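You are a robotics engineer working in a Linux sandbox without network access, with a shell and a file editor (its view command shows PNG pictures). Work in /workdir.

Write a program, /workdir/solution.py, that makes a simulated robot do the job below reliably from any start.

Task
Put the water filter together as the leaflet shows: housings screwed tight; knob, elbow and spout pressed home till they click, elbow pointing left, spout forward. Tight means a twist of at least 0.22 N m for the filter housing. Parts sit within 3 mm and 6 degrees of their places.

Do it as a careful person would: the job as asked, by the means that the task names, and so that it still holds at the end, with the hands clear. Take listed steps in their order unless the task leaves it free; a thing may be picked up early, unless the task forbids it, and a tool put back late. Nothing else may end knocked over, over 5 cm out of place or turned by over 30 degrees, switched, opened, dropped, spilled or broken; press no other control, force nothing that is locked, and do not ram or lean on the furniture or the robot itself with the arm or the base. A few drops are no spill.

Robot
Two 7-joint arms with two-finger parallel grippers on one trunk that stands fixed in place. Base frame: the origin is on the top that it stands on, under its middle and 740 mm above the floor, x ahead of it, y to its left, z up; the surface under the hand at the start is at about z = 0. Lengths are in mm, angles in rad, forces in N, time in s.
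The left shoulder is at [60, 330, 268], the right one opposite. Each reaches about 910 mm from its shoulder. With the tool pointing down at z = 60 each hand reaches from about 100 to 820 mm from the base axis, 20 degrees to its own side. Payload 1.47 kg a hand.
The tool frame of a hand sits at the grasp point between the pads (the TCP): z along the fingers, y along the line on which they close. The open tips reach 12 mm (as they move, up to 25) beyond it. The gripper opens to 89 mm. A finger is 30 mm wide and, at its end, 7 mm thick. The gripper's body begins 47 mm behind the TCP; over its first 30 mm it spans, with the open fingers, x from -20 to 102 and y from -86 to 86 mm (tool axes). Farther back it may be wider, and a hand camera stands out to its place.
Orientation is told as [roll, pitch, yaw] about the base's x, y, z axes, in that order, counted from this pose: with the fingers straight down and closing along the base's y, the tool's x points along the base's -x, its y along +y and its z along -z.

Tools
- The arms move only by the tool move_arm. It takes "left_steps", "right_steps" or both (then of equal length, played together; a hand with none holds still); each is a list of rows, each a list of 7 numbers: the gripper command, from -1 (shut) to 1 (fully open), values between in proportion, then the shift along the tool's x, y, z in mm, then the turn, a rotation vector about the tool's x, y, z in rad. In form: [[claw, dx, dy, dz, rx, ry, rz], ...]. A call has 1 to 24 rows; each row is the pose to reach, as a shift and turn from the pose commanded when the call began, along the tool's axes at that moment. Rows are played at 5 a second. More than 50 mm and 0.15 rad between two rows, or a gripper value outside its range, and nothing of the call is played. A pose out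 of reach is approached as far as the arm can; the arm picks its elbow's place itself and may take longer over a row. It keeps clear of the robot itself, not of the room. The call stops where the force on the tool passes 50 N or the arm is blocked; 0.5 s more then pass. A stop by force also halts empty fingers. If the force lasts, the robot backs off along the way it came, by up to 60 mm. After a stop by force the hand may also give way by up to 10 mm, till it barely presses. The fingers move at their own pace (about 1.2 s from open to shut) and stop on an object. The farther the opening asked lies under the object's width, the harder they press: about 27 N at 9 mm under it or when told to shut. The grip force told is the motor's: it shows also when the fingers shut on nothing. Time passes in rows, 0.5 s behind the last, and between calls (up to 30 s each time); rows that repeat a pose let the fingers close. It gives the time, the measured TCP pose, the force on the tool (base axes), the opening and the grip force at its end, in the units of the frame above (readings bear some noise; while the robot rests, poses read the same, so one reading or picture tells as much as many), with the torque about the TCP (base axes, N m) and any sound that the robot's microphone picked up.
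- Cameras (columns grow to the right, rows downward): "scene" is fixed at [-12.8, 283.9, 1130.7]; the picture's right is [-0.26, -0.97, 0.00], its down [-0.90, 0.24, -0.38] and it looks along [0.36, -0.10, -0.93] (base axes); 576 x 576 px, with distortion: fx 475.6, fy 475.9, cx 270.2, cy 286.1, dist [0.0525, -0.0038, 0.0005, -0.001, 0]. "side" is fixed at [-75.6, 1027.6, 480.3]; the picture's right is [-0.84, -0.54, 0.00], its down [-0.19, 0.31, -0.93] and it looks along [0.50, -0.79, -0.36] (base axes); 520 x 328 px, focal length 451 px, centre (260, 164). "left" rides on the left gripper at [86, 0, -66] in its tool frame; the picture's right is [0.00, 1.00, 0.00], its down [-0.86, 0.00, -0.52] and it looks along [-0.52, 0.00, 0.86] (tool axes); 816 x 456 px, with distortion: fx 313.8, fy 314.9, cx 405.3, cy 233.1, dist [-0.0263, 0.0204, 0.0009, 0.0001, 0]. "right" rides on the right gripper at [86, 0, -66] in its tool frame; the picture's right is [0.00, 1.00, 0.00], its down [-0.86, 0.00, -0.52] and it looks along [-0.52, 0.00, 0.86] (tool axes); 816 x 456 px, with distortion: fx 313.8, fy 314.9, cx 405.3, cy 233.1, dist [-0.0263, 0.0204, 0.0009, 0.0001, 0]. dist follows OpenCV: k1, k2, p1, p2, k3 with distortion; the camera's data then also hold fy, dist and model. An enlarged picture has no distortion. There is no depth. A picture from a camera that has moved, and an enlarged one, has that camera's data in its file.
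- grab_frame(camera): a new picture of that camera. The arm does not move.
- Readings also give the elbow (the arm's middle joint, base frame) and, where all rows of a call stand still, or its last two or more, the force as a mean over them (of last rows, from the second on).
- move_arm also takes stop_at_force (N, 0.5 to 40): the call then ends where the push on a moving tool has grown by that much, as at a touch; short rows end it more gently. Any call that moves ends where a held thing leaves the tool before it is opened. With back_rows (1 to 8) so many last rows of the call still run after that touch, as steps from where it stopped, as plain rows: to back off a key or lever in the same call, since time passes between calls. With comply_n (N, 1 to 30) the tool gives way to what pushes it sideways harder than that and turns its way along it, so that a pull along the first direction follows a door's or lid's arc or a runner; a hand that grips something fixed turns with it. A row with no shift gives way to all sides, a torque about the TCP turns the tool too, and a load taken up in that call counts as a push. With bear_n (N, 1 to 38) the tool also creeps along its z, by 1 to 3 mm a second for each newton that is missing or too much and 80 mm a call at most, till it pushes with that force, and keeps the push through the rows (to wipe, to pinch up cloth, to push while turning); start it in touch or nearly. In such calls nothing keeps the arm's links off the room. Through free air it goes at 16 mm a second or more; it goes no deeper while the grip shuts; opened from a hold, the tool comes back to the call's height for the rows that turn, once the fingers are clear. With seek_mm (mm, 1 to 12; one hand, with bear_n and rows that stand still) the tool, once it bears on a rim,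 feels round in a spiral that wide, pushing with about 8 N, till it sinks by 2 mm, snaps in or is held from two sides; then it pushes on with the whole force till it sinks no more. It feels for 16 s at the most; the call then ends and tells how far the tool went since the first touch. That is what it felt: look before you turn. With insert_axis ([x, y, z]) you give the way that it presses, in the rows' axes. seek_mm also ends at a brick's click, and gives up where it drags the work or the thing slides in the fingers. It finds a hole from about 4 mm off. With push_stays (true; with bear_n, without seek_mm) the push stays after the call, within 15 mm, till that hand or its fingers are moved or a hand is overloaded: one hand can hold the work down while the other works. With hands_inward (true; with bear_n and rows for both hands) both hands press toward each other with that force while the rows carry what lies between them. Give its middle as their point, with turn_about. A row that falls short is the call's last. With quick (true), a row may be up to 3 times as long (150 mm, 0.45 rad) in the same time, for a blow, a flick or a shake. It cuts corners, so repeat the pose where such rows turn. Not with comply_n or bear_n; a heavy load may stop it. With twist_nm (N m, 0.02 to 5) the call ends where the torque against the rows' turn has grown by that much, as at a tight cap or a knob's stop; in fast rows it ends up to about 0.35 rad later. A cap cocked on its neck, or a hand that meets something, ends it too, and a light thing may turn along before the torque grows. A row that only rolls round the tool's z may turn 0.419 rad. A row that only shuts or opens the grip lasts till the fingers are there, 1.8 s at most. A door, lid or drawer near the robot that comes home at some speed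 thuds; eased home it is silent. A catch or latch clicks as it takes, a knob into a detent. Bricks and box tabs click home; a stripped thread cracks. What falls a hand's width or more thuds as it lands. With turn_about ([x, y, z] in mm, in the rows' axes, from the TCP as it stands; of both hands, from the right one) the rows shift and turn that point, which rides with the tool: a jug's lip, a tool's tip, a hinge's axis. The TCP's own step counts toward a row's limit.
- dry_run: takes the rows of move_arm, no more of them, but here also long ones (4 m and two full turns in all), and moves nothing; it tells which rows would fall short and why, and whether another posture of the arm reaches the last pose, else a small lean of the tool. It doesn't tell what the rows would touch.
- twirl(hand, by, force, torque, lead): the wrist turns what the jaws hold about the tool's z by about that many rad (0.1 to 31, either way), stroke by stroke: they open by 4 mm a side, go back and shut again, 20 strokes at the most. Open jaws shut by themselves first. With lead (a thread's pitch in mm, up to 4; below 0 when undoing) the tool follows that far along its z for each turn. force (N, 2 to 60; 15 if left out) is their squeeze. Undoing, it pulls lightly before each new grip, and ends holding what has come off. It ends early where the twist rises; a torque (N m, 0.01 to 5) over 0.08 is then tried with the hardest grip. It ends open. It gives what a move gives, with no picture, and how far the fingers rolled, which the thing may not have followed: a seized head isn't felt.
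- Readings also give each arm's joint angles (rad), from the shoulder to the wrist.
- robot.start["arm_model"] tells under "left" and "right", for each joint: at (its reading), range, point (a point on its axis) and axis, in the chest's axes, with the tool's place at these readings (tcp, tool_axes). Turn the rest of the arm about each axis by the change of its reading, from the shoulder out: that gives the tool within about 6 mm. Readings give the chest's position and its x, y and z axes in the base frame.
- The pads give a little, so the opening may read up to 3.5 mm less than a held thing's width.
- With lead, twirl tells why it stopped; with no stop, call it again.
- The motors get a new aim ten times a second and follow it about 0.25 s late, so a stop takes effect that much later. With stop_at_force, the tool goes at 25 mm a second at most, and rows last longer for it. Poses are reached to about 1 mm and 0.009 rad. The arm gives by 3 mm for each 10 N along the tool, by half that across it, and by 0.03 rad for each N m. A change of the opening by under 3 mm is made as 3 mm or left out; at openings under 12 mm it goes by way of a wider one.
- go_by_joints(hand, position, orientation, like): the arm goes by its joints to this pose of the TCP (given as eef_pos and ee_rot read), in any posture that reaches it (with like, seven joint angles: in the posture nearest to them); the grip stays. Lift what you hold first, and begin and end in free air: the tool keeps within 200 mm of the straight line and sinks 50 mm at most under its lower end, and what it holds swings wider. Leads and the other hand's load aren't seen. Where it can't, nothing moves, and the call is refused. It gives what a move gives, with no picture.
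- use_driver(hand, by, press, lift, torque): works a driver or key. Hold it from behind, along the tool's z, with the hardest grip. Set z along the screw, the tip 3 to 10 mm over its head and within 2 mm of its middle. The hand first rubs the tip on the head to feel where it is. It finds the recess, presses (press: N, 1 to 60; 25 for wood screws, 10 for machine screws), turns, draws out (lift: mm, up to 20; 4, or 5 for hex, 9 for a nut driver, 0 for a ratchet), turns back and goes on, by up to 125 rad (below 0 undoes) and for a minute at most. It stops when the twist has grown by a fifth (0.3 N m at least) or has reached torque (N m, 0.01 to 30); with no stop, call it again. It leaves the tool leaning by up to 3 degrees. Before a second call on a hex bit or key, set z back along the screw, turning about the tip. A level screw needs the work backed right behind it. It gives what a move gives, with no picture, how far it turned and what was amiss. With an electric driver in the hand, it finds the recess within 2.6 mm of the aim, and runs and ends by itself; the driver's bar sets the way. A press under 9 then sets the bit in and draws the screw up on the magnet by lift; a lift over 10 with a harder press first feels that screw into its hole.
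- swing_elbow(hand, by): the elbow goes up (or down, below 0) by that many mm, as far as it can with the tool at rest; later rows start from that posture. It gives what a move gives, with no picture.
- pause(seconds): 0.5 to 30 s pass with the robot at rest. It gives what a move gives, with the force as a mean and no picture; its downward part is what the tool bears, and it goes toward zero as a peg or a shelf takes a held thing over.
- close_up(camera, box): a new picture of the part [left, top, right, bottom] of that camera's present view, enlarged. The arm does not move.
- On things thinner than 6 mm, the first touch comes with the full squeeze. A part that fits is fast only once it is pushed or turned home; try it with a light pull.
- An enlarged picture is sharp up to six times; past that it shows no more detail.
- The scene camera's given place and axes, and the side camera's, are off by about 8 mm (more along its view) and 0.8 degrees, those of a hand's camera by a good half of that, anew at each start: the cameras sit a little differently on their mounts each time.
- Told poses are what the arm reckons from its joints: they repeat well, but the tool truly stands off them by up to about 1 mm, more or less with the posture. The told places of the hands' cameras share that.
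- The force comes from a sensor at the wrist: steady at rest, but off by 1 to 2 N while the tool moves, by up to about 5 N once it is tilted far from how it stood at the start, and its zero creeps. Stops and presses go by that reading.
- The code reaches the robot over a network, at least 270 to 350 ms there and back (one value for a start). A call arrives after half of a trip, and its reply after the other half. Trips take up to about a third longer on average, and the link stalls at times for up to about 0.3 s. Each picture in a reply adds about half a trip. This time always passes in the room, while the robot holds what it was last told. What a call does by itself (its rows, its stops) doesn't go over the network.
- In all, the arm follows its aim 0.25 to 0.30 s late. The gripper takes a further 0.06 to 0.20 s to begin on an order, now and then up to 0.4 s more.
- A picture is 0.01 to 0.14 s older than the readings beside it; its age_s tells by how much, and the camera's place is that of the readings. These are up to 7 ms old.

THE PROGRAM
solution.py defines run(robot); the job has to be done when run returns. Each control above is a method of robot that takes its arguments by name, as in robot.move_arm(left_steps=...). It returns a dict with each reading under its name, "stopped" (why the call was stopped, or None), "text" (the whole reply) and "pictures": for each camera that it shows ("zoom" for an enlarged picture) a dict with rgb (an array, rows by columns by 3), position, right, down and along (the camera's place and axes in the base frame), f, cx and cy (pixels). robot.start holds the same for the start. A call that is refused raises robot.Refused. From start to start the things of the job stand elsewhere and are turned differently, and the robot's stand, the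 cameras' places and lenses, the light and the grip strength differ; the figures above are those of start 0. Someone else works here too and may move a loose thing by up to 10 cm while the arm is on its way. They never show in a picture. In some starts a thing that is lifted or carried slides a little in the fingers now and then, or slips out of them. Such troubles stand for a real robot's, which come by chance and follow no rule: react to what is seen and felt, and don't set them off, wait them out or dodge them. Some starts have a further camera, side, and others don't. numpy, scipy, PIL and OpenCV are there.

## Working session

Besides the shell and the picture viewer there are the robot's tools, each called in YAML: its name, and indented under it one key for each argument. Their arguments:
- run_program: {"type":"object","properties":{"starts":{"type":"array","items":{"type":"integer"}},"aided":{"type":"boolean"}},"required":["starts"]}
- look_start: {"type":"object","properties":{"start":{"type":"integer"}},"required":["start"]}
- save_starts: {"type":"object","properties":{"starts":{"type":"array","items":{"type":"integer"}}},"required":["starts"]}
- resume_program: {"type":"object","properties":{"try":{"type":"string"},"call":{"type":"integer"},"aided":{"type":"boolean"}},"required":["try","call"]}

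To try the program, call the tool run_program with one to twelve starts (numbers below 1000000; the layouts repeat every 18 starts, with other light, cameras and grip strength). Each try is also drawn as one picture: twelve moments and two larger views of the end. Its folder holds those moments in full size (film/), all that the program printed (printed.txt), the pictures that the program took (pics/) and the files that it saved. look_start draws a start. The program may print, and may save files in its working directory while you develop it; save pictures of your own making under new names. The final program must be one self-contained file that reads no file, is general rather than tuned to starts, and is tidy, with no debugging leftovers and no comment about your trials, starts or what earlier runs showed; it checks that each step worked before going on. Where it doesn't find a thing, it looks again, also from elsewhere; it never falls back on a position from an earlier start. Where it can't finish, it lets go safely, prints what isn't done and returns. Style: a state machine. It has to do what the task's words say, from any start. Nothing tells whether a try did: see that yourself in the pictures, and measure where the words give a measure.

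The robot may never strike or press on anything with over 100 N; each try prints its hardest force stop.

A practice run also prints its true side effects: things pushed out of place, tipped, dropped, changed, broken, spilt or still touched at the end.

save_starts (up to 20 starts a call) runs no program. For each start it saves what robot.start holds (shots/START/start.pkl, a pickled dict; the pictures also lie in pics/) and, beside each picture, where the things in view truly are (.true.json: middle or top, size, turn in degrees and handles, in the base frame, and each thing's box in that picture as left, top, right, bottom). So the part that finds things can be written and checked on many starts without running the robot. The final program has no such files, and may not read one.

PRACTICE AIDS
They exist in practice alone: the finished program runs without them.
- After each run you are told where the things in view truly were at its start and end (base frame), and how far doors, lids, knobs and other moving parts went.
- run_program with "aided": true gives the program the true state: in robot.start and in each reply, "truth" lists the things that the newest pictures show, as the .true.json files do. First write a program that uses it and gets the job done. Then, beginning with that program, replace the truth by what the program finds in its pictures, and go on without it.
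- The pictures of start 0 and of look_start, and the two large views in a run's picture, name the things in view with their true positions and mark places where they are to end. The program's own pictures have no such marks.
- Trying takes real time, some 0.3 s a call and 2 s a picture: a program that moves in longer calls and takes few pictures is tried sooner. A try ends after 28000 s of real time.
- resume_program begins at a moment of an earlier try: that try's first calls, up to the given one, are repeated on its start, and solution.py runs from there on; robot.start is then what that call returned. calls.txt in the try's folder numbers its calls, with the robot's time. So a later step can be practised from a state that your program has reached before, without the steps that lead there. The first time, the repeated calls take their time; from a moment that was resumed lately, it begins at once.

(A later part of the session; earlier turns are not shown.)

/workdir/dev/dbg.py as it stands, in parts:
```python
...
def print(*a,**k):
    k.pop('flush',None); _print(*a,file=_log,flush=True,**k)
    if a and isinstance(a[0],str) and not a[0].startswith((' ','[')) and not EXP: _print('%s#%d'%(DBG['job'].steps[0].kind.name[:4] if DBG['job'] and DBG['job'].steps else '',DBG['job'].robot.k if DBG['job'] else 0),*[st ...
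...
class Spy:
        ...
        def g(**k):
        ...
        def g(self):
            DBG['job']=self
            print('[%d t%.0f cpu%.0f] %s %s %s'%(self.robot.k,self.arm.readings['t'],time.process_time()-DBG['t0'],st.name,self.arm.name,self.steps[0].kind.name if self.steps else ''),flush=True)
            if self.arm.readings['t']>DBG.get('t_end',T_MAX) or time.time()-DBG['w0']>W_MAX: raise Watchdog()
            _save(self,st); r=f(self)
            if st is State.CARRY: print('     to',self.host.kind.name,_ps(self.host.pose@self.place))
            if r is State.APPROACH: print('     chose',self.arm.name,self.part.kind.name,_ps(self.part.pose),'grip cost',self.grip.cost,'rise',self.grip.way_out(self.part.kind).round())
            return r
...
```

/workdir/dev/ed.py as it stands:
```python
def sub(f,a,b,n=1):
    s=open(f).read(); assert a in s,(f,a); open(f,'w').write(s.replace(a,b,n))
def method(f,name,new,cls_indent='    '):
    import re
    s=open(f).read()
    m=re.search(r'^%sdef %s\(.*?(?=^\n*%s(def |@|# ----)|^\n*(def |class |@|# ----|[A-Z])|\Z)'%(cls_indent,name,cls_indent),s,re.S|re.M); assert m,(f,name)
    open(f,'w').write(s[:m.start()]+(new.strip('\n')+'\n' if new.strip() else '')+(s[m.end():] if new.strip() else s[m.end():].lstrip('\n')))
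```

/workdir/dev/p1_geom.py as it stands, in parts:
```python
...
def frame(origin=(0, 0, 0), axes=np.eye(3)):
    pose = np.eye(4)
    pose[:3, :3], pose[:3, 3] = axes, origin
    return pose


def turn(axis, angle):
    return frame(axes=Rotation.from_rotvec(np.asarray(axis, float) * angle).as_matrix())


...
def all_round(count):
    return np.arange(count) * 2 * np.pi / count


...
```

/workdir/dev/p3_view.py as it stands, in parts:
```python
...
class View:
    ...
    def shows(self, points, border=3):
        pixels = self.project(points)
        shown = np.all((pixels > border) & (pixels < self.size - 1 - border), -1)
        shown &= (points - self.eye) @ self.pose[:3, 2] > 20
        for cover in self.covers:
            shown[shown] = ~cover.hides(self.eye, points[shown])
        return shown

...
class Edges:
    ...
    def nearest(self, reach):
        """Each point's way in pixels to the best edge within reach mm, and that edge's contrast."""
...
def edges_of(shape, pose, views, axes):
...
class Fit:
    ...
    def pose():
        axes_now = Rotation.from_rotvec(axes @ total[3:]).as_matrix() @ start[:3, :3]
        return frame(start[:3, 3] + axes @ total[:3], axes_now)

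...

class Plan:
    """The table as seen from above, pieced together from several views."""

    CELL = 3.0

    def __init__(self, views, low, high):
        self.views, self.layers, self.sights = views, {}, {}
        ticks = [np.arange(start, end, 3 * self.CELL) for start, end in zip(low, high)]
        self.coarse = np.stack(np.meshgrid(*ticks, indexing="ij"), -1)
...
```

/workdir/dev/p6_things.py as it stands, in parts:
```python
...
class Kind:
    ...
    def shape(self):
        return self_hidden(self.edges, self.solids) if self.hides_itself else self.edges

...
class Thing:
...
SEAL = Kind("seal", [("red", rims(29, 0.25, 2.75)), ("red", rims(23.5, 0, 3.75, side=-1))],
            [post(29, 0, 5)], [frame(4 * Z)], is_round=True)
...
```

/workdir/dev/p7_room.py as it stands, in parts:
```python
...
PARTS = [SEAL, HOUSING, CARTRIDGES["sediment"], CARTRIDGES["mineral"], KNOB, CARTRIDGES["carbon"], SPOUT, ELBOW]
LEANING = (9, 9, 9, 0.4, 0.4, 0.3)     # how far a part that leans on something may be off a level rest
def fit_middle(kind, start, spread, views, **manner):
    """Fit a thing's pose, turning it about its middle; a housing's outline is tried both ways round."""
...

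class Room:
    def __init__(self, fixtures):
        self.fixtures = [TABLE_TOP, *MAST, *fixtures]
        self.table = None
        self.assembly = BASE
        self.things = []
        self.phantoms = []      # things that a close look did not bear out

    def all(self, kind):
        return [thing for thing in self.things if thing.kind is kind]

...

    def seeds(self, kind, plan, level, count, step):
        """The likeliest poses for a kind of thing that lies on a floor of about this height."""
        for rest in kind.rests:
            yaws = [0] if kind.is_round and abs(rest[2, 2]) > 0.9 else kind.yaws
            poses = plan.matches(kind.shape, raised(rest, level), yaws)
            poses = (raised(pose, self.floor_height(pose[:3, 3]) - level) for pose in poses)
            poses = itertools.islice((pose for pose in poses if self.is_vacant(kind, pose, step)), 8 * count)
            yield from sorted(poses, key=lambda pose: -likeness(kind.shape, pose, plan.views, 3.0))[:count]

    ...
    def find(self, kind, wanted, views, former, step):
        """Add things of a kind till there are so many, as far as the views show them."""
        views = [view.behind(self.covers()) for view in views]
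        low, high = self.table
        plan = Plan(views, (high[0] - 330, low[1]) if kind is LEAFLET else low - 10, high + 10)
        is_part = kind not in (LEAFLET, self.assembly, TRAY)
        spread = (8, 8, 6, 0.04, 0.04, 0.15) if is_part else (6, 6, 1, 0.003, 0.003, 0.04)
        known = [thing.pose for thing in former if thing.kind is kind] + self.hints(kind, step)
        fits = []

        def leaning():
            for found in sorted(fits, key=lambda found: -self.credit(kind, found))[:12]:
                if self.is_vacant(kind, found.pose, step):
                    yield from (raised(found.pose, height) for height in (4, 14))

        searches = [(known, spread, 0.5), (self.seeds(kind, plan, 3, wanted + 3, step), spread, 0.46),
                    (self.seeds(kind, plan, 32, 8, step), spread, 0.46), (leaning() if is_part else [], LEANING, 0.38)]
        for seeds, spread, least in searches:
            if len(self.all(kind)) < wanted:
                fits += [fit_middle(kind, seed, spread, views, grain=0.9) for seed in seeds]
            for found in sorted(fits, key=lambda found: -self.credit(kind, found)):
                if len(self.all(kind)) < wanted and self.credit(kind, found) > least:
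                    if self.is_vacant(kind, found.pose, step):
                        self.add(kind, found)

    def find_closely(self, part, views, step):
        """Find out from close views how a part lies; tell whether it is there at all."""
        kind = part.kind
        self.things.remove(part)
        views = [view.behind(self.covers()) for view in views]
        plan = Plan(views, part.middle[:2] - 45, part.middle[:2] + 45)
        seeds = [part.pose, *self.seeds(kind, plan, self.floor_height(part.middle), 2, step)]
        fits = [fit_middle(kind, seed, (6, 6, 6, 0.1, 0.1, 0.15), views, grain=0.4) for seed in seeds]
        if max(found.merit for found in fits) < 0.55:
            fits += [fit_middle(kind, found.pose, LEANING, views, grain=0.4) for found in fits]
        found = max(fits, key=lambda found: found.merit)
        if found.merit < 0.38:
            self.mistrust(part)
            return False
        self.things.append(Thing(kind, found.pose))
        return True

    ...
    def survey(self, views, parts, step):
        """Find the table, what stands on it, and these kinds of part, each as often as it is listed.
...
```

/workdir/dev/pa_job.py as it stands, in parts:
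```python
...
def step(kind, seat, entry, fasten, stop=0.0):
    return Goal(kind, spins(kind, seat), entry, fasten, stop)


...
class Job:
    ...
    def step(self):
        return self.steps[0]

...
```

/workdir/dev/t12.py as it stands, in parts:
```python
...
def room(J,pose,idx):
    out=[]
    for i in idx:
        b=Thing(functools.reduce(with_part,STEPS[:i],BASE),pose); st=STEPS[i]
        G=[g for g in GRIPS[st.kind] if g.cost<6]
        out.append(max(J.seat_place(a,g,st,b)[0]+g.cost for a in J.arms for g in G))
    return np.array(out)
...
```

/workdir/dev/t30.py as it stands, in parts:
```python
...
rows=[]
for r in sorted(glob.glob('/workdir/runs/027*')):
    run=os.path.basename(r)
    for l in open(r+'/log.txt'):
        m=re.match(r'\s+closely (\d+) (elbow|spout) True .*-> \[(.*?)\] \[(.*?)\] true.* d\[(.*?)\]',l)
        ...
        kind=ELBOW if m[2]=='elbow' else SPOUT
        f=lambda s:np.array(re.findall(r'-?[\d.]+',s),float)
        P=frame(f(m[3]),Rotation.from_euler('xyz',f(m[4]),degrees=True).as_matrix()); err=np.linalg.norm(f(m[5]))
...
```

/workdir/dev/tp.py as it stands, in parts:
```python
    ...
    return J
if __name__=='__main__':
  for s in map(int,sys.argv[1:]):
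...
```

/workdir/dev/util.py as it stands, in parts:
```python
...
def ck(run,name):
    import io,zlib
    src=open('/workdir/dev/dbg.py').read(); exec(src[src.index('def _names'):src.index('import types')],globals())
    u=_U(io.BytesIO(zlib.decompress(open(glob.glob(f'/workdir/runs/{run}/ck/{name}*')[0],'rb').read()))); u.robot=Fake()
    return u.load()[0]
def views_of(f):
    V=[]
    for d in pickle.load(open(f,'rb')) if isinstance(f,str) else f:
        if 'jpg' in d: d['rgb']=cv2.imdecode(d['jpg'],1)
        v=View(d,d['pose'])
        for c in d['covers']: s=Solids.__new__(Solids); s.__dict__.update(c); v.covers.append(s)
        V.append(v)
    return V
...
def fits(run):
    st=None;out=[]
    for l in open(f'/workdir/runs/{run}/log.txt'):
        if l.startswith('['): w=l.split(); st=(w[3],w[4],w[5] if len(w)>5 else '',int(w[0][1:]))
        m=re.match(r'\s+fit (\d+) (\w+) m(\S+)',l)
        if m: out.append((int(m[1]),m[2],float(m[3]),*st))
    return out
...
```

```bash
cd /workdir/dev; python3 - <<'EOF'
from ed import *
sub('p3_view.py','''class Plan:''','''def standing_out(shape, found, views, grain):
    """How much more of a fitted shape the views show than of its like a little beside it.

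    That is next to nothing where a speckled surface or a long edge only mimics the shape.
    """
    def support(pose):
        hits = []
        for edges in edges_of(shape, pose, views, np.eye(3)):
            offset, contrast = edges.nearest(3 * grain)
            hits += [*(np.abs(offset) < 1.5 * np.maximum(edges.scale * grain, 0.7)) & (contrast > 0.5)]
        return sum(hits) / (len(hits) + 1)

    return found.support - max(support(frame(9 * turn(Z, angle)[:3, 0]) @ found.pose) for angle in all_round(12))


class Plan:''')
sub('p7_room.py','''class Room:''','''def fit_afresh(kind, start, spread, views, grain):
    """Fit a thing that may not be there at all; a part counts less if it hardly stands out."""
    found = fit_middle(kind, start, spread, views, grain=grain)
    if kind in PARTS and found.merit > 0.38:
        found.support -= 1.5 * max(0.18 - standing_out(kind.shape, found, views, grain), 0)
    return found


class Room:''')
sub('p7_room.py','fits += [fit_middle(kind, seed, spread, views, grain=0.9) for seed in seeds]','fits += [fit_afresh(kind, seed, spread, views, 0.9) for seed in seeds]')
sub('p7_room.py','fits = [fit_middle(kind, seed, (6, 6, 6, 0.1, 0.1, 0.15), views, grain=0.4) for seed in seeds]','fits = [fit_afresh(kind, seed, (6, 6, 6, 0.1, 0.1, 0.15), views, 0.4) for seed in seeds]')
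sub('p7_room.py','fits += [fit_middle(kind, found.pose, LEANING, views, grain=0.4) for found in fits]','fits += [fit_afresh(kind, found.pose, LEANING, views, 0.4) for found in fits]')
sub('p7_room.py','''        for rest in kind.rests:
            yaws''','''        for rest in rests or kind.rests:
            yaws''')
sub('p7_room.py','def seeds(self, kind, plan, level, count, step):','def seeds(self, kind, plan, level, count, step, rests=None):')
EOF
cat > t34.py <<'EOF'
# survey harness: run:survey:truth
def replay(s,n,tr,verbose=False):
    run='027_start%d'%s; call=None
    for l in open(f'/workdir/runs/{run}/log.txt'):
        if l.startswith('[') and 'SURVEY' in l: call=l.split()[0][1:]
        if re.match(r'\s+survey %d '%n,l): break
    job=ck(run,call+'_SURVEY'); V=views_of(f'/workdir/runs/{run}/survey{n}.pkl'); room=job.room; room.phantoms=[]
    kind=job.step.kind; tr=np.array(tr,float)
    room.things=[t for t in room.things if t.kind is not kind or kind is SEAL and np.linalg.norm(t.middle-tr)>40]
    L=[]; fa=fit_afresh
    def spy(k,*a):
        r=fa(k,*a)
        if k is kind: L.append((r.merit,np.linalg.norm(Thing(k,r.pose).middle-tr),standing_out(k.shape,r,a[2],a[3]),np.linalg.norm(Thing(k,a[0]).middle-tr)))
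        return r
    globals()['fit_afresh']=spy; t=time.process_time()
    room.survey(V,[g.kind for g in job.steps],job.step); globals()['fit_afresh']=fa
    L=np.array(L); good=L[L[:,1]<14]; bad=L[L[:,1]>=25]
    b=lambda A:'m%.2f so%.2f d%.0f'%tuple(A[A[:,0].argmax()][[0,2,1]]) if len(A) else '-'
    print(s,n,len(V),'views seen',sum(v.shows(tr[None])[0] for v in V),kind.name,'found',[(round(np.linalg.norm(t.middle-tr)),round(np.degrees(np.arccos(t.pose[2,2])))) for t in room.all(kind)],'| true',b(good),'| false',b(bad),'| n',len(L),'seed',L[:,3].min().round(),'t%.0f'%(time.process_time()-t))
def cases():
    for r in sorted(glob.glob('/workdir/runs/027*')):
        s=int(r.split('start')[1]); seen={}
        for l in open(r+'/log.txt'):
            if l.startswith('['): kind=l.split()[-1]
            m=re.match(r'\s+survey (\d+) (\d+)',l)
            if m: n,nv=int(m[1]),int(m[2])
            m=re.match(r'\s+found (elbow|spout|knob) .* T \[(.*?)\] y\S+ t(\d+)',l)
            if m and m[1]==kind and int(m[3])>10:
                p=tuple(np.array(re.findall(r'-?[\d.]+',m[2]),float)); 
                if (p,nv>3) not in seen: seen[p,nv>3]=1; yield s,n,p
if __name__=='__main__' or 1:
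    C=list(cases())
    if len(sys.argv)>1: C=C[int(sys.argv[1])::2]
    for c in C: replay(*c)
EOF
(./k.sh t34.py 0 > /tmp/a0.txt 2>&1 &  ./k.sh t34.py 1 > /tmp/a1.txt 2>&1; wait); cat /tmp/a0.txt /tmp/a1.txt; cat k.sh
```

```text
103 2 3 views seen 3 spout found [(4, 91)] | true m0.67 so0.06 d4 | false m0.31 so-0.03 d285 | n 15 seed 6.0 t7
108 8 3 views seen 3 elbow found [] | true m-0.05 so-0.74 d5 | false m0.48 so-0.01 d234 | n 53 seed 8.0 t12
37 4 3 views seen 1 knob found [(3, 90)] | true m0.67 so0.40 d3 | false m0.33 so0.04 d165 | n 15 seed 1.0 t3
61 11 3 views seen 2 elbow found [(11, 90)] | true m0.51 so-0.02 d11 | false m0.37 so0.15 d321 | n 15 seed 13.0 t14
83 2 2 views seen 1 spout found [(2, 90)] | true m0.65 so0.13 d2 | false m0.36 so0.11 d204 | n 15 seed 2.0 t3
83 4 3 views seen 1 spout found [(85, 1)] | true - | false m0.55 so0.18 d85 | n 7 seed 85.0 t8
108 2 3 views seen 2 elbow found [(7, 94)] | true m0.55 so0.19 d7 | false m0.40 so0.03 d142 | n 53 seed 4.0 t14
37 3 3 views seen 2 knob found [(3, 0)] | true m0.81 so0.64 d3 | false m0.37 so0.06 d306 | n 15 seed 2.0 t11
56 9 3 views seen 2 elbow found [(2, 90)] | true m0.51 so0.20 d2 | false m0.38 so-0.03 d326 | n 15 seed 7.0 t11
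77 2 3 views seen 2 spout found [(3, 91)] | true m0.68 so-0.04 d3 | false m0.45 so-0.11 d207 | n 15 seed 4.0 t4
83 3 3 views seen 2 spout found [(290, 96)] | true - | false m0.51 so-0.04 d290 | n 55 seed 64.0 t21
99 2 3 views seen 0 spout found [(415, 86)] | true - | false m0.54 so-0.11 d415 | n 55 seed 156.0 t24
#!/bin/bash
# run an offline test with all final pieces
export OMP_NUM_THREADS=1 OPENBLAS_NUM_THREADS=1; ulimit -v 2500000
cd /workdir/dev; t=$1; shift; cat $(LC_ALL=C ls p[0-9a-z]_*.py) util.py $t > /tmp/k_$$.py; timeout 500 python3 -u /tmp/k_$$.py "$@"; rm /tmp/k_$$.py
```

```bash
cd /workdir/dev; ls; wc -l p*.py dbg.py; cat b.sh k.sh ck.sh lg.sh; ls ../runs | tail -30
```

```text
b.sh
bak
ck.sh
dbg.py
e1.py
e10.py
e2.py
e3.py
e4.py
e5.py
e6.py
e7.py
e8.py
e9.py
e_common.py
ed.py
fing.py
k.sh
kin.py
lg.sh
lib0.py
m9l.npy
m9lt.npy
m9r.npy
m9rt.npy
mont.py
mounts.pkl
off.py
p1_geom.py
p2_outline.py
p3_view.py
p4_solids.py
p5_hand.py
p6_things.py
p7_room.py
p8_arm.py
p9_plan.py
pa_job.py
s1.py
sh.py
t1.py
t10.py
t11.py
t12.py
t13.py
t14.py
t15.py
t16.py
t17.py
t18.py
t19.py
t2.py
t20.py
t21.py
t22.py
t23.py
t24.py
t25.py
t26.py
t27.py
t28.py
t29.py
t3.py
t30.py
t31.py
t32.py
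t33.py
t34.py
t4.py
t5.py
t6.py
t7.py
t8.py
t9.py
tp.py
util.py
x1.py
x2.py
x3.py
x4.py
    70 p1_geom.py
   119 p2_outline.py
   285 p3_view.py
   108 p4_solids.py
    62 p5_hand.py
   156 p6_things.py
   194 p7_room.py
   228 p8_arm.py
   122 p9_plan.py
   764 pa_job.py
   156 dbg.py
  2264 total
#!/bin/bash
# build solution.py ; "b.sh final" leaves the debug wrapper out
cd /workdir/dev
if [ "$1" = final ]; then cat $(LC_ALL=C ls p[0-9a-z]_*.py) > ../solution.py; else cat $(LC_ALL=C ls p[0-9a-z]_*.py) dbg.py $@ > ../solution.py; fi
python3 -m py_compile ../solution.py && wc -l ../solution.py; rm -rf ../__pycache__
#!/bin/bash
# run an offline test with all final pieces
export OMP_NUM_THREADS=1 OPENBLAS_NUM_THREADS=1; ulimit -v 2500000
cd /workdir/dev; t=$1; shift; cat $(LC_ALL=C ls p[0-9a-z]_*.py) util.py $t > /tmp/k_$$.py; timeout 500 python3 -u /tmp/k_$$.py "$@"; rm /tmp/k_$$.py
#!/bin/bash
# ck.sh run call_STATE [experiment.py] : build solution.py that resumes from a checkpoint
cd /workdir/dev; f=$(ls ../runs/$1/ck/$2*.pkl | head -1); echo $f
echo "CK=(${2%%_*},'$(base64 -w0 $f)')" > /tmp/ck_data.py; ./b.sh /tmp/ck_data.py $3
#!/bin/bash
# condensed log: lg.sh run [from-regex]
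sed -n "/${2:-.}/,\$p" /workdir/runs/$1/log.txt | sed -E 's/ +/ /g; s/stopped in row ([0-9]+) \([a-z]+ hand\): the force on the tool changed.*muc/TOUCH\1/; s/move_arm //; s/\[ /[/g; s/stop_at_force/saf/' | cut -c1-170
022_start8
023_start0
023_start5
024_start19
024_start20
024_start21
024_start22
024_start24
024_start25
024_start28
024_start29
024_start30
024_start31
024_start32
024_start33
025_start30
026_start30
027_start103
027_start108
027_start134
027_start159
027_start178
027_start37
027_start40
027_start56
027_start61
027_start77
027_start83
027_start99
028_start37
```

```bash
cd /workdir/dev; cat pa_job.py
```

```text
# --------------------------------------------------------------------------------------
# The job
# --------------------------------------------------------------------------------------


class State(enum.Enum):
    CALIBRATE, SURVEY, MAKE_ROOM, INSPECT, CHOOSE, APPROACH, GRIP, DRAG, CARRY, ALIGN, TAP = range(11)
    PRESS, DROP, SLIDE, SCREW, SET_DOWN, RELEASE, VERIFY, RECOVER, GIVE_UP, PARK, DONE = range(11, 22)


@dataclass(eq=False)
class Goal:
    """Where a part is to go, in the frame of its host: the filter, a holder or the floor."""

    kind: Kind
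    places: list            # any of them will do
    entry: float            # how far above its place the part first meets the host
    fasten: State
    stop: float = 0.0       # how far above its place the hand brings it


def step(kind, seat, entry, fasten, stop=0.0):
    return Goal(kind, spins(kind, seat), entry, fasten, stop)


STEPS = [
    step(KNOB, frame((*STEM, 36)), 10, State.PRESS),
    *(step(SEAL, frame((*port, 32)), 30, State.DROP, stop=14) for port in PORTS.values()),
    *(step(CARTRIDGES[name], frame((*port, 46)), 16, State.SLIDE) for name, port in PORTS.items()),
    *(step(HOUSING, frame((*port, 36.5)), 95.5, State.SCREW) for port in PORTS.values()),
    step(ELBOW, frame((*INLET, 48)) @ turn(Z, np.pi), 14, State.PRESS),
    step(SPOUT, frame((*OUTLET, 48)) @ turn(Z, -np.pi / 2), 14, State.PRESS),
]

# Where the left hand's camera looks over the table from: x, y, z, yaw, slant; the right one's are mirrored.
STATIONS = [(300, 680, 430, 1.5, 0.3), (300, 600, 430, 1.5, 0.3), (380, 500, 430, 1.5, 0.6),
            (380, 100, 430, 1.0, 0.3), (440, 300, 430, 0.0, 0.6), (380, 200, 430, -1.0, 0.3)]
FURTHER_STATIONS = [(240, 520, 380, 0.5, 0.3), (420, 600, 380, 0.0, 0.5), (420, 400, 400, -0.3, 0.0),
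                    (280, 150, 380, -0.5, 0.3), (400, 40, 400, -0.4, 0.5)]

# The ways by which the bare base may be slid to make room for the hand; the short ones first.
SHIFTS = [0 * X] + [way * turn(Z, np.pi + angle)[:3, 0]
                    for way in (20, 30, 38) for angle in (0, 0.8, -0.8, 1.6, -1.6, 2.4, -2.4, 3.1)]


def with_part(assembly, done):
    """The filter once a step is done."""
    seat = done.places[0]
    return replace(assembly, edges=assembly.edges + moved_shape(seat, done.kind.edges if done.kind is not SEAL else []),
                   solids=assembly.solids + moved(seat, done.kind.solids))


def station_pose(arm, x, y, z, yaw, slant):
    return looking_from((x, y * arm.side, z), yaw * arm.side, slant)


def looking_from(eye, yaw, slant):
    """The tool's pose that has the camera at the eye, looking down and by slant toward the heading yaw."""
    return frame(eye) @ turn(Z, yaw + np.pi) @ turn(Y, slant) @ DOWN @ frame(-CAMERA_MOUNT[:3, 3])


class Job:
    MOST_SETBACKS = 12      # in one step
    TIGHT = 0.45            # N m
    LEAD = 0.48             # mm that a housing sinks for a rad

    def __init__(self, robot):
        readings = dict(robot.start)
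        self.robot = robot
        self.sounds = []            # of the push fits, in this step
        self.arms = [Arm(robot, name, readings, self.sounds) for name in ("left", "right")]
        cameras = [picture["position"] for name, picture in readings["pictures"].items() if name in ("scene", "side")]
        self.room = Room([post(70, 0, 330, *arm.linkage.shoulder[:2]) for arm in self.arms]
                         + [post(60, z - 60, z + 60, x, y) for x, y, z in cameras])
        self.steps = list(STEPS)    # those still to do
        self.setbacks = 0           # in this step
        self.failures = collections.Counter()       # of each arm and grip, in this step
        self.is_tight = False       # whether this step's housing was felt to be
        self.misfits = 0            # how often the part has failed to go in since it was picked up
        self.trouble = None         # where something last went wrong
        self.shift = None           # by which the base is slid, once that is decided
        self.arm = self.arms[0]     # the arm at work
        self.part = self.grip = None
        self.held = None            # the held part's pose in the tool's frame
        self.host = self.goal = None
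        self.place = None           # the one of the goal's places that was chosen

    def run(self, state=State.CALIBRATE):
        while state is not State.DONE:
            try:
                state = getattr(self, "on_" + state.name.lower())()
            except (Setback, self.robot.Refused) as setback:
                print(f"{state.name.lower()}: {setback}")
                state = {State.GIVE_UP: State.PARK, State.PARK: State.DONE}.get(state, State.RECOVER)
                self.setbacks += 1
                self.failures[self.arm, self.grip] += 1

    # ---- What is known ----

    @property
    def step(self):
        return self.steps[0]

    @property
    def seat(self):
        return self.room.base.pose @ self.step.places[0]

    def is_base_known(self):
        return self.room.base is not None and self.room.base.is_sure

    def offsets(self, pose):
        """How far a part stands beside its seat, how far above it, and by what angle it is off."""
        offset = inverse(self.seat) @ pose
        angle = np.arccos(min(offset[2, 2], 1)) if self.step.kind.is_round else np.linalg.norm(rotvec(offset))
        return np.hypot(*offset[:2, 3]), offset[2, 3], angle

    def is_placed(self, pose):
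        beside, above, angle = self.offsets(pose)
        return beside < 2.8 and abs(above) < (4 if self.step.fasten is State.PRESS else 2.8) and angle < 0.09

    def is_fastened(self):
        if self.step.fasten is State.PRESS:
            return self.sounds[-1:] in (["snap"], ["click"])
        return self.is_tight or self.step.fasten is not State.SCREW

    def has_entered(self, pose):
        """Whether the fitting already guides a part at this pose."""
        beside, above, _ = self.offsets(pose)
        return self.step.kind is not SEAL and beside < 4 and -5 < above < self.step.entry - 4 and pose[2, 2] > 0.995

    def over_place(self, height, beside=(0, 0)):
        """The tool's pose that has the held part this high over its place."""
        return raised(self.host.pose @ self.place @ frame((*beside, 0)), height) @ inverse(self.held)

    def height_left(self):
        return self.arm.aim[2, 3] - self.over_place(0)[2, 3]

    def holds(self, arm):
        return arm is self.arm and self.held is not None

    def has_lost_part(self):
        return self.held is not None and abs(self.arm.opening - self.grip.width) > 4

    def obstacles(self, arm, solids):
        """What an arm has to keep clear of: these solids and the other arm, out of the way."""
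        return Solids(solids + [solid for other in self.arms if other is not arm for solid in other.solids(other.parked)])

    def riding_points(self, arm):
        points = hand_skin(round(arm.opening))
        return np.r_[points, apply(self.held, self.part.kind.skin)] if self.holds(arm) else points

    # ---- Planning ----

    def penalty(self, arm, grip):
        return 4 * self.failures[arm, grip] ** 2

    def rate_pick(self, arm, grip, part, others):
        """The merit of taking a part from among the other solids, and the part's pose that goes with it."""
        places, sights = spins(part.kind, part.pose), part.skin[::5]
        merit, index = best_place(arm, part.kind, grip, places, self.obstacles(arm, others), lambda _: sights, 110)
        return merit - self.penalty(arm, grip), places[index or 0]

    def rate_put(self, arm, grip, host, goal, others):
        """The merit of bringing a part to a goal among the other solids, and the place that goes with it."""
        places = [raised(host.pose @ place, goal.stop) for place in goal.places]
        obstacles = self.obstacles(arm, others + off_axis(host.solids, places[0]))
        marks = apply(host.pose, np.reshape(host.kind.marks, (-1, 3)))
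        stroke = STROKE if goal.fasten is State.SCREW and grip.is_straight else 0.0
        merit, index = best_place(arm, goal.kind, grip, places, obstacles,
                                  lambda place: marks if len(marks) else place[None, :3, 3],
                                  goal.entry + 55 - goal.stop, stroke)
        return merit, goal.places[index or 0]

    def ways_to_fit(self, base, goal, others):
        """The arms and grips that have room to do a step on the filter."""
        choice = [grip for grip in GRIPS[goal.kind] if grip.is_straight or goal.fasten is not State.SCREW]
        return ((arm, grip) for grip in choice for arm in self.arms
                if grip.cost < 10 and self.rate_put(arm, grip, base, goal, others)[0] > -np.inf)

    def has_room(self, pose):
        """Whether every step could be done with the base at this pose; a part in a holder has to come straight."""
        base, others = Thing(BASE, pose), self.room.fixed_solids()
        for goal in self.steps:
            parts = self.room.all(goal.kind) if goal.kind in HOLDERS else []
            if not any(all(self.rate_pick(arm, grip, part, others)[0] > -np.inf for part in parts)
                       for arm, grip in self.ways_to_fit(base, goal, others)):
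                return False
            base.kind = with_part(base.kind, goal)
        return True

    def destinations(self, part, arm):
        """Lists of hosts and goals for a part: its seat, then places from which it can be taken better."""
        kind, base = part.kind, self.room.base
        yield [(base, self.step)]
        others = self.room.solids(without=[part])
        ways = list(self.ways_to_fit(base, self.step, self.room.solids(without=[part, base])))

        def is_handy(pose):
            return any(self.rate_pick(*way, Thing(kind, pose), others)[0] > -np.inf for way in ways)

        if kind in HOLDERS:
            yield [(holder, Goal(kind, places, 14, State.SLIDE)) for holder in self.room.free_holders(part)
                   if (places := [turn(Z, yaw) for yaw in all_round(8) if is_handy(holder.pose @ turn(Z, yaw))])]
        fitters = [fitter for fitter, _ in ways] or [arm]
        spots = self.room.free_spots(part, {arm, arm if arm in fitters else fitters[0]})
        for rest in kind.rests:
            if rest[2, 2] > -0.5:
                places = [frame(spot) @ turn(Z, yaw) @ place for spot in spots for yaw in all_round(12)
                          for place in spins(kind, rest, 1 if rest[2, 2] > 0.5 else 2)]
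                yield [(Thing(FLOOR, frame()), Goal(kind, places, 0, State.SET_DOWN))] if places else []

    def best_destination(self, arm, grip, part, choice):
        rated = [(*self.rate_put(arm, grip, host, goal, self.room.solids(without=[part, host])), host, goal)
                 for host, goal in choice]
        return max(rated, key=lambda entry: entry[0], default=[-np.inf])

    def take_up(self, options):
        """Settle on the best option that an arm can get to: (merit, arm, grip, part, the part's pose).

        Tell whether there is any.
        """
        for merit, arm, grip, part, pose in sorted(options, key=lambda option: -option[0])[:8]:
            angles, leeway = arm.linkage.solve(grip.lookout(part.kind, pose))
            routes = arm.routes(arm.parked, angles[0], self.obstacles(arm, self.room.solids()), hand_skin(89))
            if merit > -np.inf and leeway[0] > 0 and any(routes):
                self.change_to(arm)
                self.grip, self.part, part.pose = grip, part, pose
                return True
        return False

    # ---- Moving ----

    def change_to(self, arm):
        if arm is not self.arm:
            self.park(self.arm)
            self.arm = arm

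    def travel(self, arm, goal):
        others = [solid for other in self.arms if other is not arm for solid in other.solids()]
        arm.travel(goal, Solids(self.room.solids() + others), self.riding_points(arm))
        self.check_hold()

    def park(self, arm):
        if distance(arm.pose, arm.parking) > 10:
            self.travel(arm, arm.parking)

    def go(self, goal, **manner):
        if stopped := self.arm.go(goal, **manner):
            raise Setback(stopped)
        self.check_hold()
        if distance(self.arm.pose, goal) > 8:
            self.arm.aim = self.arm.pose
            raise Setback(f"the {self.arm.name} arm falls short")

    def lower(self, goal, force, step):
        """Go toward the goal till the tool meets something; tell whether it did."""
        touched = self.arm.go(goal, step, stop_at_force=force)
        self.check_hold()
        return bool(touched)

    def point_home(self):
        """Turn the held part about its plug till it points the way of its place."""
        part = self.arm.pose @ self.held
        pivot, angle = frame(part[:3, 3]), rotvec(self.host.pose @ self.place @ inverse(part))[2]
        if abs(angle) > 0.025:
            self.go(pivot @ turn(Z, angle) @ inverse(pivot) @ self.arm.aim, step=2)

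    def check_hold(self):
        if self.has_lost_part():
            raise Setback(f"the {self.part.kind.name} is not in the fingers")

    def carry(self, destinations):
        """Bring the part high over the first destination that has room for it."""
        for choice in destinations:
            merit, *chosen = self.best_destination(self.arm, self.grip, self.part, choice)
            if merit > -np.inf:
                self.place, self.host, self.goal = chosen
                return self.travel(self.arm, self.over_place(self.goal.entry + 55))
        raise Setback(f"there is no room for the {self.part.kind.name}")

    def sink(self, height, force):
        """Lower the part to this height above its place, or till it meets this force; tell whether it is there."""
        for margin, step in ((12, 4), (0, 1.5)):
            way = self.height_left() - height - margin
            if way > 1 and self.lower(raised(self.arm.aim, -way), force, step):
                break
        return self.height_left() < height + 2.5

    def insert(self, height):
        """Lower the part to this height above its place, feeling for the hole if it catches on the rim."""
        free = self.arm.read("wrist_force")
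        if self.part.kind is not SPOUT and not self.sink(height, 5):
            self.measure_hold()
            if self.height_left() > height + 2.5:
                self.arm.play(np.zeros((2, 6)), bear_n=9, seek_mm=4, insert_axis=(-self.arm.pose[2, :3]).tolist())
                self.arm.ease(free)
        if not self.sink(height, 7):
            raise Setback(f"the {self.part.kind.name} does not go in")

    def push_home(self, force, way):
        """Push down over this way with this force at the most, and ease off; tell whether the part has clicked."""
        free = self.arm.read("wrist_force")
        self.lower(raised(self.arm.aim, -way - 0.45 * force), force, 1.2)
        self.arm.ease(free)
        return self.is_fastened()

    def poise_over(self, point):
        """Let go of the part and bring the shut fingertips 8 mm over a point."""
< truncated lines 311-459 >
...d) for kind in needed):
                    break
        self.trouble = None
        if not self.is_base_known():
            raise Setback("the base is not to be seen")
        return State.CARRY if self.held is not None else State.MAKE_ROOM

    def on_make_room(self):
        """Decide whether the base has to be slid a little, so that the hands have room and reach for every step."""
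        base = self.room.base
        if base.kind is not BASE or self.shift is not None:
            return State.INSPECT
        others = Solids(self.room.covers(without=[base]))
        shifts = [shift for shift in SHIFTS if not shift.any() or others.gap(base.skin + shift) > 5]
        has_room = functools.lru_cache(None)(lambda *shift: self.has_room(frame(shift) @ base.pose))
        shift = next((shift for reserve in (7, 0) for shift in shifts
                      if has_room(*shift) and has_room(*(shift + reserve * X))), SHIFTS[0])
        solids = self.room.solids(without=[base])
        if shift.any() and self.take_up((self.rate_pick(arm, grip, base, solids)[0], arm, grip, base, base.pose)
                                        for arm in self.arms for grip in GRIPS[BASE]):
            self.shift = shift
            return State.APPROACH
        return State.INSPECT

    def on_inspect(self):
        """Have a close look at the step's parts where it matters how they lie and that is not sure."""
        for part in self.room.all(self.step.kind):
            if not part.is_sure:
                views = self.look_round(part.middle, 170, box_corners(part.skin.min(0) - 30, part.skin.max(0) + 30))
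                if views and not self.room.find_closely(part, views, self.step):
                    self.trouble = part.middle
                    raise Setback(f"the {part.kind.name} is not where it was")
        return State.CHOOSE

    def on_choose(self):
        """Choose the part, the arm and the grip: straight to the seat if it can be, else to a better place first."""
        kind, base = self.step.kind, self.room.base
        parts, self.misfits = self.room.all(kind), 0
        for self.part in parts:
            if self.is_fastened() and self.is_placed(self.part.pose):
                self.room.things.remove(self.part)
                return self.next_step()
            if self.has_entered(self.part.pose):
                options = []
                for arm, grip in itertools.product(self.arms, GRIPS[kind]):
                    if grip.is_straight or kind is not HOUSING:
                        merit, place = self.best_destination(arm, grip, self.part, [(base, self.step)])[:2]
                        turned = inverse(self.step.places[0]) @ place
                        pose = self.seat @ turned if kind.is_round else self.part.pose.copy()
                        pose[:3, 3] = self.part.pose[:3, 3]
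                        options.append((merit - self.penalty(arm, grip), arm, grip, self.part, pose))
                if self.take_up(options):
                    return State.APPROACH
        picks = [(*self.rate_pick(arm, grip, part, self.room.solids(without=[part])), arm, grip, part)
                 for part in parts for arm in self.arms for grip in GRIPS[kind]]
        picks = sorted((pick for pick in picks if pick[0] > -np.inf), key=lambda pick: -pick[0])
        destinations = {(part, arm): self.destinations(part, arm) for *_, arm, _, part in picks}
        for stage in range(4):
            choices, options = {key: next(lists, []) for key, lists in destinations.items()}, []
            for merit, pose, arm, grip, part in picks:
                if sum(option[0] > merit + AMPLE + 9 - grip.cost for option in options) < 3:
                    options.append((merit + self.best_destination(arm, grip, part, choices[part, arm])[0],
                                    arm, grip, part, pose))
            if self.take_up(options):
                return State.APPROACH
        for part in parts:
            self.room.mistrust(part)
            self.trouble = part.middle
        raise Setback(f"there is no room to take the {kind.name}" if parts else f"no {kind.name} is to be seen")

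    def on_approach(self):
        """Come down to the part in two stages, finding it anew at each."""
        part, arm = self.part, self.arm
        twist = 0.15 if not part.kind.is_round or abs(part.pose[2, 2]) < 0.9 else 0.0
        self.trouble = part.middle
        self.travel(arm, self.grip.lookout(part.kind, part.pose))
        arm.set_opening(self.grip.width + SPARE)
        view = arm.look(box_corners(part.skin.min(0) - 15, part.skin.max(0) + 15))
        self.find_again(part, view, (10, 10, 3, 0.03, 0.03, twist))
        self.go(backed(part.pose @ self.grip.tool, self.grip.way_out(part.kind)))
        self.find_again(part, arm.look(part.skin), (4, 4, 3, 0.04, 0.04, twist / 2), least=0.28)
        return State.GRIP

    def on_grip(self):
        arm, part = self.arm, self.part
        goal = part.pose @ self.grip.tool
        self.go(backed(goal, self.grip.way_out(part.kind) - 6))
        touched = self.lower(goal, 6, 4)
        if distance(arm.pose, goal) > 4:
            raise Setback(f"the fingers do not get to the {part.kind.name}")
        if touched:
            self.go(raised(arm.aim, 0.5))
        arm.set_opening(0)
        if arm.opening > self.grip.width + 2:
            raise Setback(f"the fingers hold more than the {part.kind.name}")
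        self.held = inverse(self.grip.tool)
        self.check_hold()
        if part is self.room.base:
            return State.DRAG
        self.room.things.remove(part)
        if self.has_entered(part.pose):
            self.host, self.goal = self.room.base, self.step
            self.place = max(self.step.places, key=lambda place: (self.host.pose @ place)[:3, 0] @ part.pose[:3, 0])
            return self.step.fasten
        self.go(raised(arm.aim, 20), step=8)
        self.go(raised(arm.aim, 35))
        return State.CARRY

    def on_drag(self):
        self.go(frame(self.shift) @ self.arm.aim, step=3)
        self.let_go()
        self.go(raised(self.arm.aim, 50))
        self.host = self.room.base
        self.host.pose = frame(self.shift) @ self.host.pose
        self.find_host(12)
        return State.INSPECT

    def on_carry(self):
        """Bring the part over its seat; one that has twice failed to go in is put down, to be taken anew."""
        self.carry(itertools.islice(self.destinations(self.part, self.arm), int(self.misfits >= 2), None))
        return State.ALIGN

    def on_align(self):
        """Find the host and the part in the fingers, from high up and again just over the place."""
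        self.misfits += 1
        if self.part.kind is SPOUT and self.host.kind is not FLOOR:
            self.find_host(12)
            self.measure_hold(slide=1)
            return State.TAP
        for way, height in ((12, 12), (3, 4)):
            self.find_host(way)
            self.measure_hold()
            if self.lower(self.over_place(self.goal.entry + height), 6, 5):
                break
        return self.goal.fasten

    def on_tap(self):
        """Find the spout's hole by taps, each where it is likeliest: if slid about, the spout would swing.

        The first tap is meant for the rim, and tells how low the spout hangs in the fingers.
        """
        arm, entry, misses = self.arm, self.goal.entry, []
        self.lower(self.over_place(entry + 18, beside=(6.5, 0)), 6, 5)
        if not self.lower(self.over_place(entry - 12, beside=(6.5, 0)), 3, 1.5):
            raise Setback("the spout does not meet the rim")
        self.held = inverse(arm.pose) @ raised(arm.pose @ self.held, entry - self.height_left())
        spots = np.array(list(itertools.product(np.linspace(-5, 5, 41), repeat=2)))
        while len(misses) < 20:
            self.go(raised(arm.aim, 2.5))
            if len(misses) % 7 == 0 and self.goal is self.step:
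                self.sight_socket()
            back = inverse(self.host.pose @ self.place)
            odds = -np.sum((spots / (2.0, 1.5)) ** 2, 1)
            for tool in misses:
                apart = np.linalg.norm(spots - apply(back @ tool @ self.held, -entry * Z)[:2], axis=1)
                odds -= 4 * np.exp(-(apart / 0.9) ** 2)
            self.go(self.over_place(entry + 2, beside=spots[odds.argmax()]))
            self.sink(entry - 8, 3)
            if self.height_left() < entry - 0.8:
                self.sink(entry - 8, 6)
            if self.height_left() < entry - 4.5:
                return self.goal.fasten
            misses.append(arm.pose)
        raise Setback("the spout does not find the hole")

    def on_press(self):
        """Press the knob, elbow or spout home till it clicks: in the fingers or, if it slips in them, from above."""
        kind = self.part.kind
        self.insert(3)
        if not kind.is_round:
            self.measure_hold(slide=0.3)
            self.point_home()
        if self.push_home(17, 3) or self.push_home(24, 1) or kind is SPOUT and self.push_home(31, 1):
            return State.RELEASE
        if kind is not SPOUT:
            self.poise_over(self.seat[:3, 3] + (kind.skin[:, 2].max() + 2) * Z)
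            self.push_home(32, 11)
            self.go(raised(self.arm.aim, 10))
        return State.RELEASE

    def on_drop(self):
        """Let the seal fall round the boss, then push it down with a finger on either side."""
        self.lower(self.over_place(self.goal.stop), 4, 2)
        if self.height_left() > self.goal.stop + 8:
            raise Setback("the seal does not come down to the boss")
        astride = frame((self.host.pose @ self.place)[:3, :3] @ -self.grip.point * (1, 1, 0)) @ self.over_place(6.5)
        self.held = None
        self.arm.set_opening(15)
        self.go(raised(self.arm.aim, 26))
        self.go(raised(astride, 32))
        self.arm.set_opening(52)
        self.lower(astride, 14, 2.5)
        if self.arm.aim[2, 3] > astride[2, 3] + 4:
            raise Setback("the seal does not go down round the boss")
        return State.RELEASE

    def on_slide(self):
        """Lower a cartridge down its spigot, or a part into a holder, till it stands."""
        self.insert(2)
        if not self.lower(raised(self.arm.aim, -10), 4, 1.2):
            raise Setback(f"the {self.part.kind.name} met nothing to stand on")
        return State.RELEASE

    def on_screw(self):
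        """Set the housing on its thread, turn it down stroke by stroke, then tighten it in small steps."""
        arm = self.arm
        self.insert(9)
        self.lower(raised(arm.aim, -8), 4, 1.2)
        if not self.grip.is_straight:
            self.part.pose = arm.pose @ self.held
            self.room.things.append(self.part)
            self.let_go()
            return State.CHOOSE
        start = frame((arm.pose @ self.held)[:3, 3], levelled(self.host.pose @ self.place)[:3, :3]) @ self.grip.tool
        self.held, turned = inverse(self.grip.tool), 0.0
        while turned < 22:
            arm.set_opening(self.grip.width + 10)
            arm.aim = arm.pose
            arm.go(raised(start, -self.LEAD * min(turned, 13)))
            zero = arm.read("torque")[2]
            arm.set_opening(0)
            self.check_hold()
            before = arm.pose
            stopped = arm.play([(0, 0, self.LEAD * angle, 0, 0, angle) for angle in np.linspace(0, STROKE, 9)[1:]],
                               bear_n=4, twist_nm=0.1)
            stroke = rotvec(inverse(before) @ arm.pose)[2]
            turned += stroke
            if stopped and stroke < STROKE - 0.3:
                self.is_tight = self.tighten(zero)
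                if self.is_tight:
                    return State.RELEASE
                turned += 0.35
        raise Setback("the housing does not get tight")

    def on_set_down(self):
        if not self.lower(self.over_place(-22), 4, 1.5):
            raise Setback(f"the {self.part.kind.name} met nothing to stand on")
        return State.RELEASE

    def on_release(self):
        self.let_go()
        self.part.pose, self.part.is_sure = self.host.pose @ self.place, True
        self.room.things.append(self.part)
        self.go(raised(self.arm.aim, 35))
        if self.goal is self.step:
            return State.VERIFY
        self.setbacks += 1
        return State.CHOOSE if self.setbacks <= self.MOST_SETBACKS else State.GIVE_UP

    def on_verify(self):
        """See that the part sits in its place; one that does but is still loose is taken again."""
        part = self.part
        self.find_host(3)
        part.pose = self.host.pose @ self.place
        view = self.arm.look(box_corners(part.skin.min(0) - 10, part.skin.max(0) + 10))
        self.find_again(part, view, (3, 3, 5, 0.08, 0.08, 0.15 * (not part.kind.is_round)), least=0.25)
        if not self.is_placed(part.pose) or not self.is_fastened():
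            self.trouble = part.middle
            raise Setback(f"the {part.kind.name} is not home")
        self.room.things.remove(part)
        return self.next_step()

    def next_step(self):
        base = self.room.base
        base.kind = self.room.assembly = with_part(base.kind, self.steps.pop(0))
        self.setbacks, self.trouble, self.is_tight = 0, None, False
        self.sounds.clear()
        self.failures.clear()
        return State.INSPECT if self.steps else State.PARK

    def on_recover(self):
        """Get the hand clear; try again with a part that is still well held, else look at things anew."""
        arm = self.arm
        if self.setbacks > self.MOST_SETBACKS:
            return State.GIVE_UP
        if self.held is not None:
            pose = arm.pose @ self.held
            if self.has_lost_part() or self.part is self.room.base or self.has_entered(pose):
                self.trouble = pose[:3, 3] * (1, 1, 0) + 20 * Z
                self.let_go()
        elif self.part and self.grip and distance(arm.pose, self.part.pose @ self.grip.tool) < 40:
            self.let_go()
        if arm.pose[2, 3] < 240:
            arm.go(raised(arm.aim, 40))
        return State.CARRY if self.held is not None and self.is_base_known() else State.SURVEY

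    def on_give_up(self):
        """Put down what is held."""
        print("Not done:", ", ".join(goal.kind.name for goal in self.steps))
        if self.held is not None:
            if not self.has_lost_part() and not self.has_entered(self.arm.pose @ self.held):
                with contextlib.suppress(Setback, self.robot.Refused):
                    self.carry(choice for choice in self.destinations(self.part, self.arm)
                               if choice and choice[0][0].kind is FLOOR)
                self.arm.go(raised(self.arm.aim, -self.arm.aim[2, 3]), step=4, stop_at_force=4)
            self.let_go()
        return State.PARK

    def on_park(self):
        for arm in self.arms:
            self.park(arm)
        return State.DONE


def run(robot):
    Job(robot).run()
```

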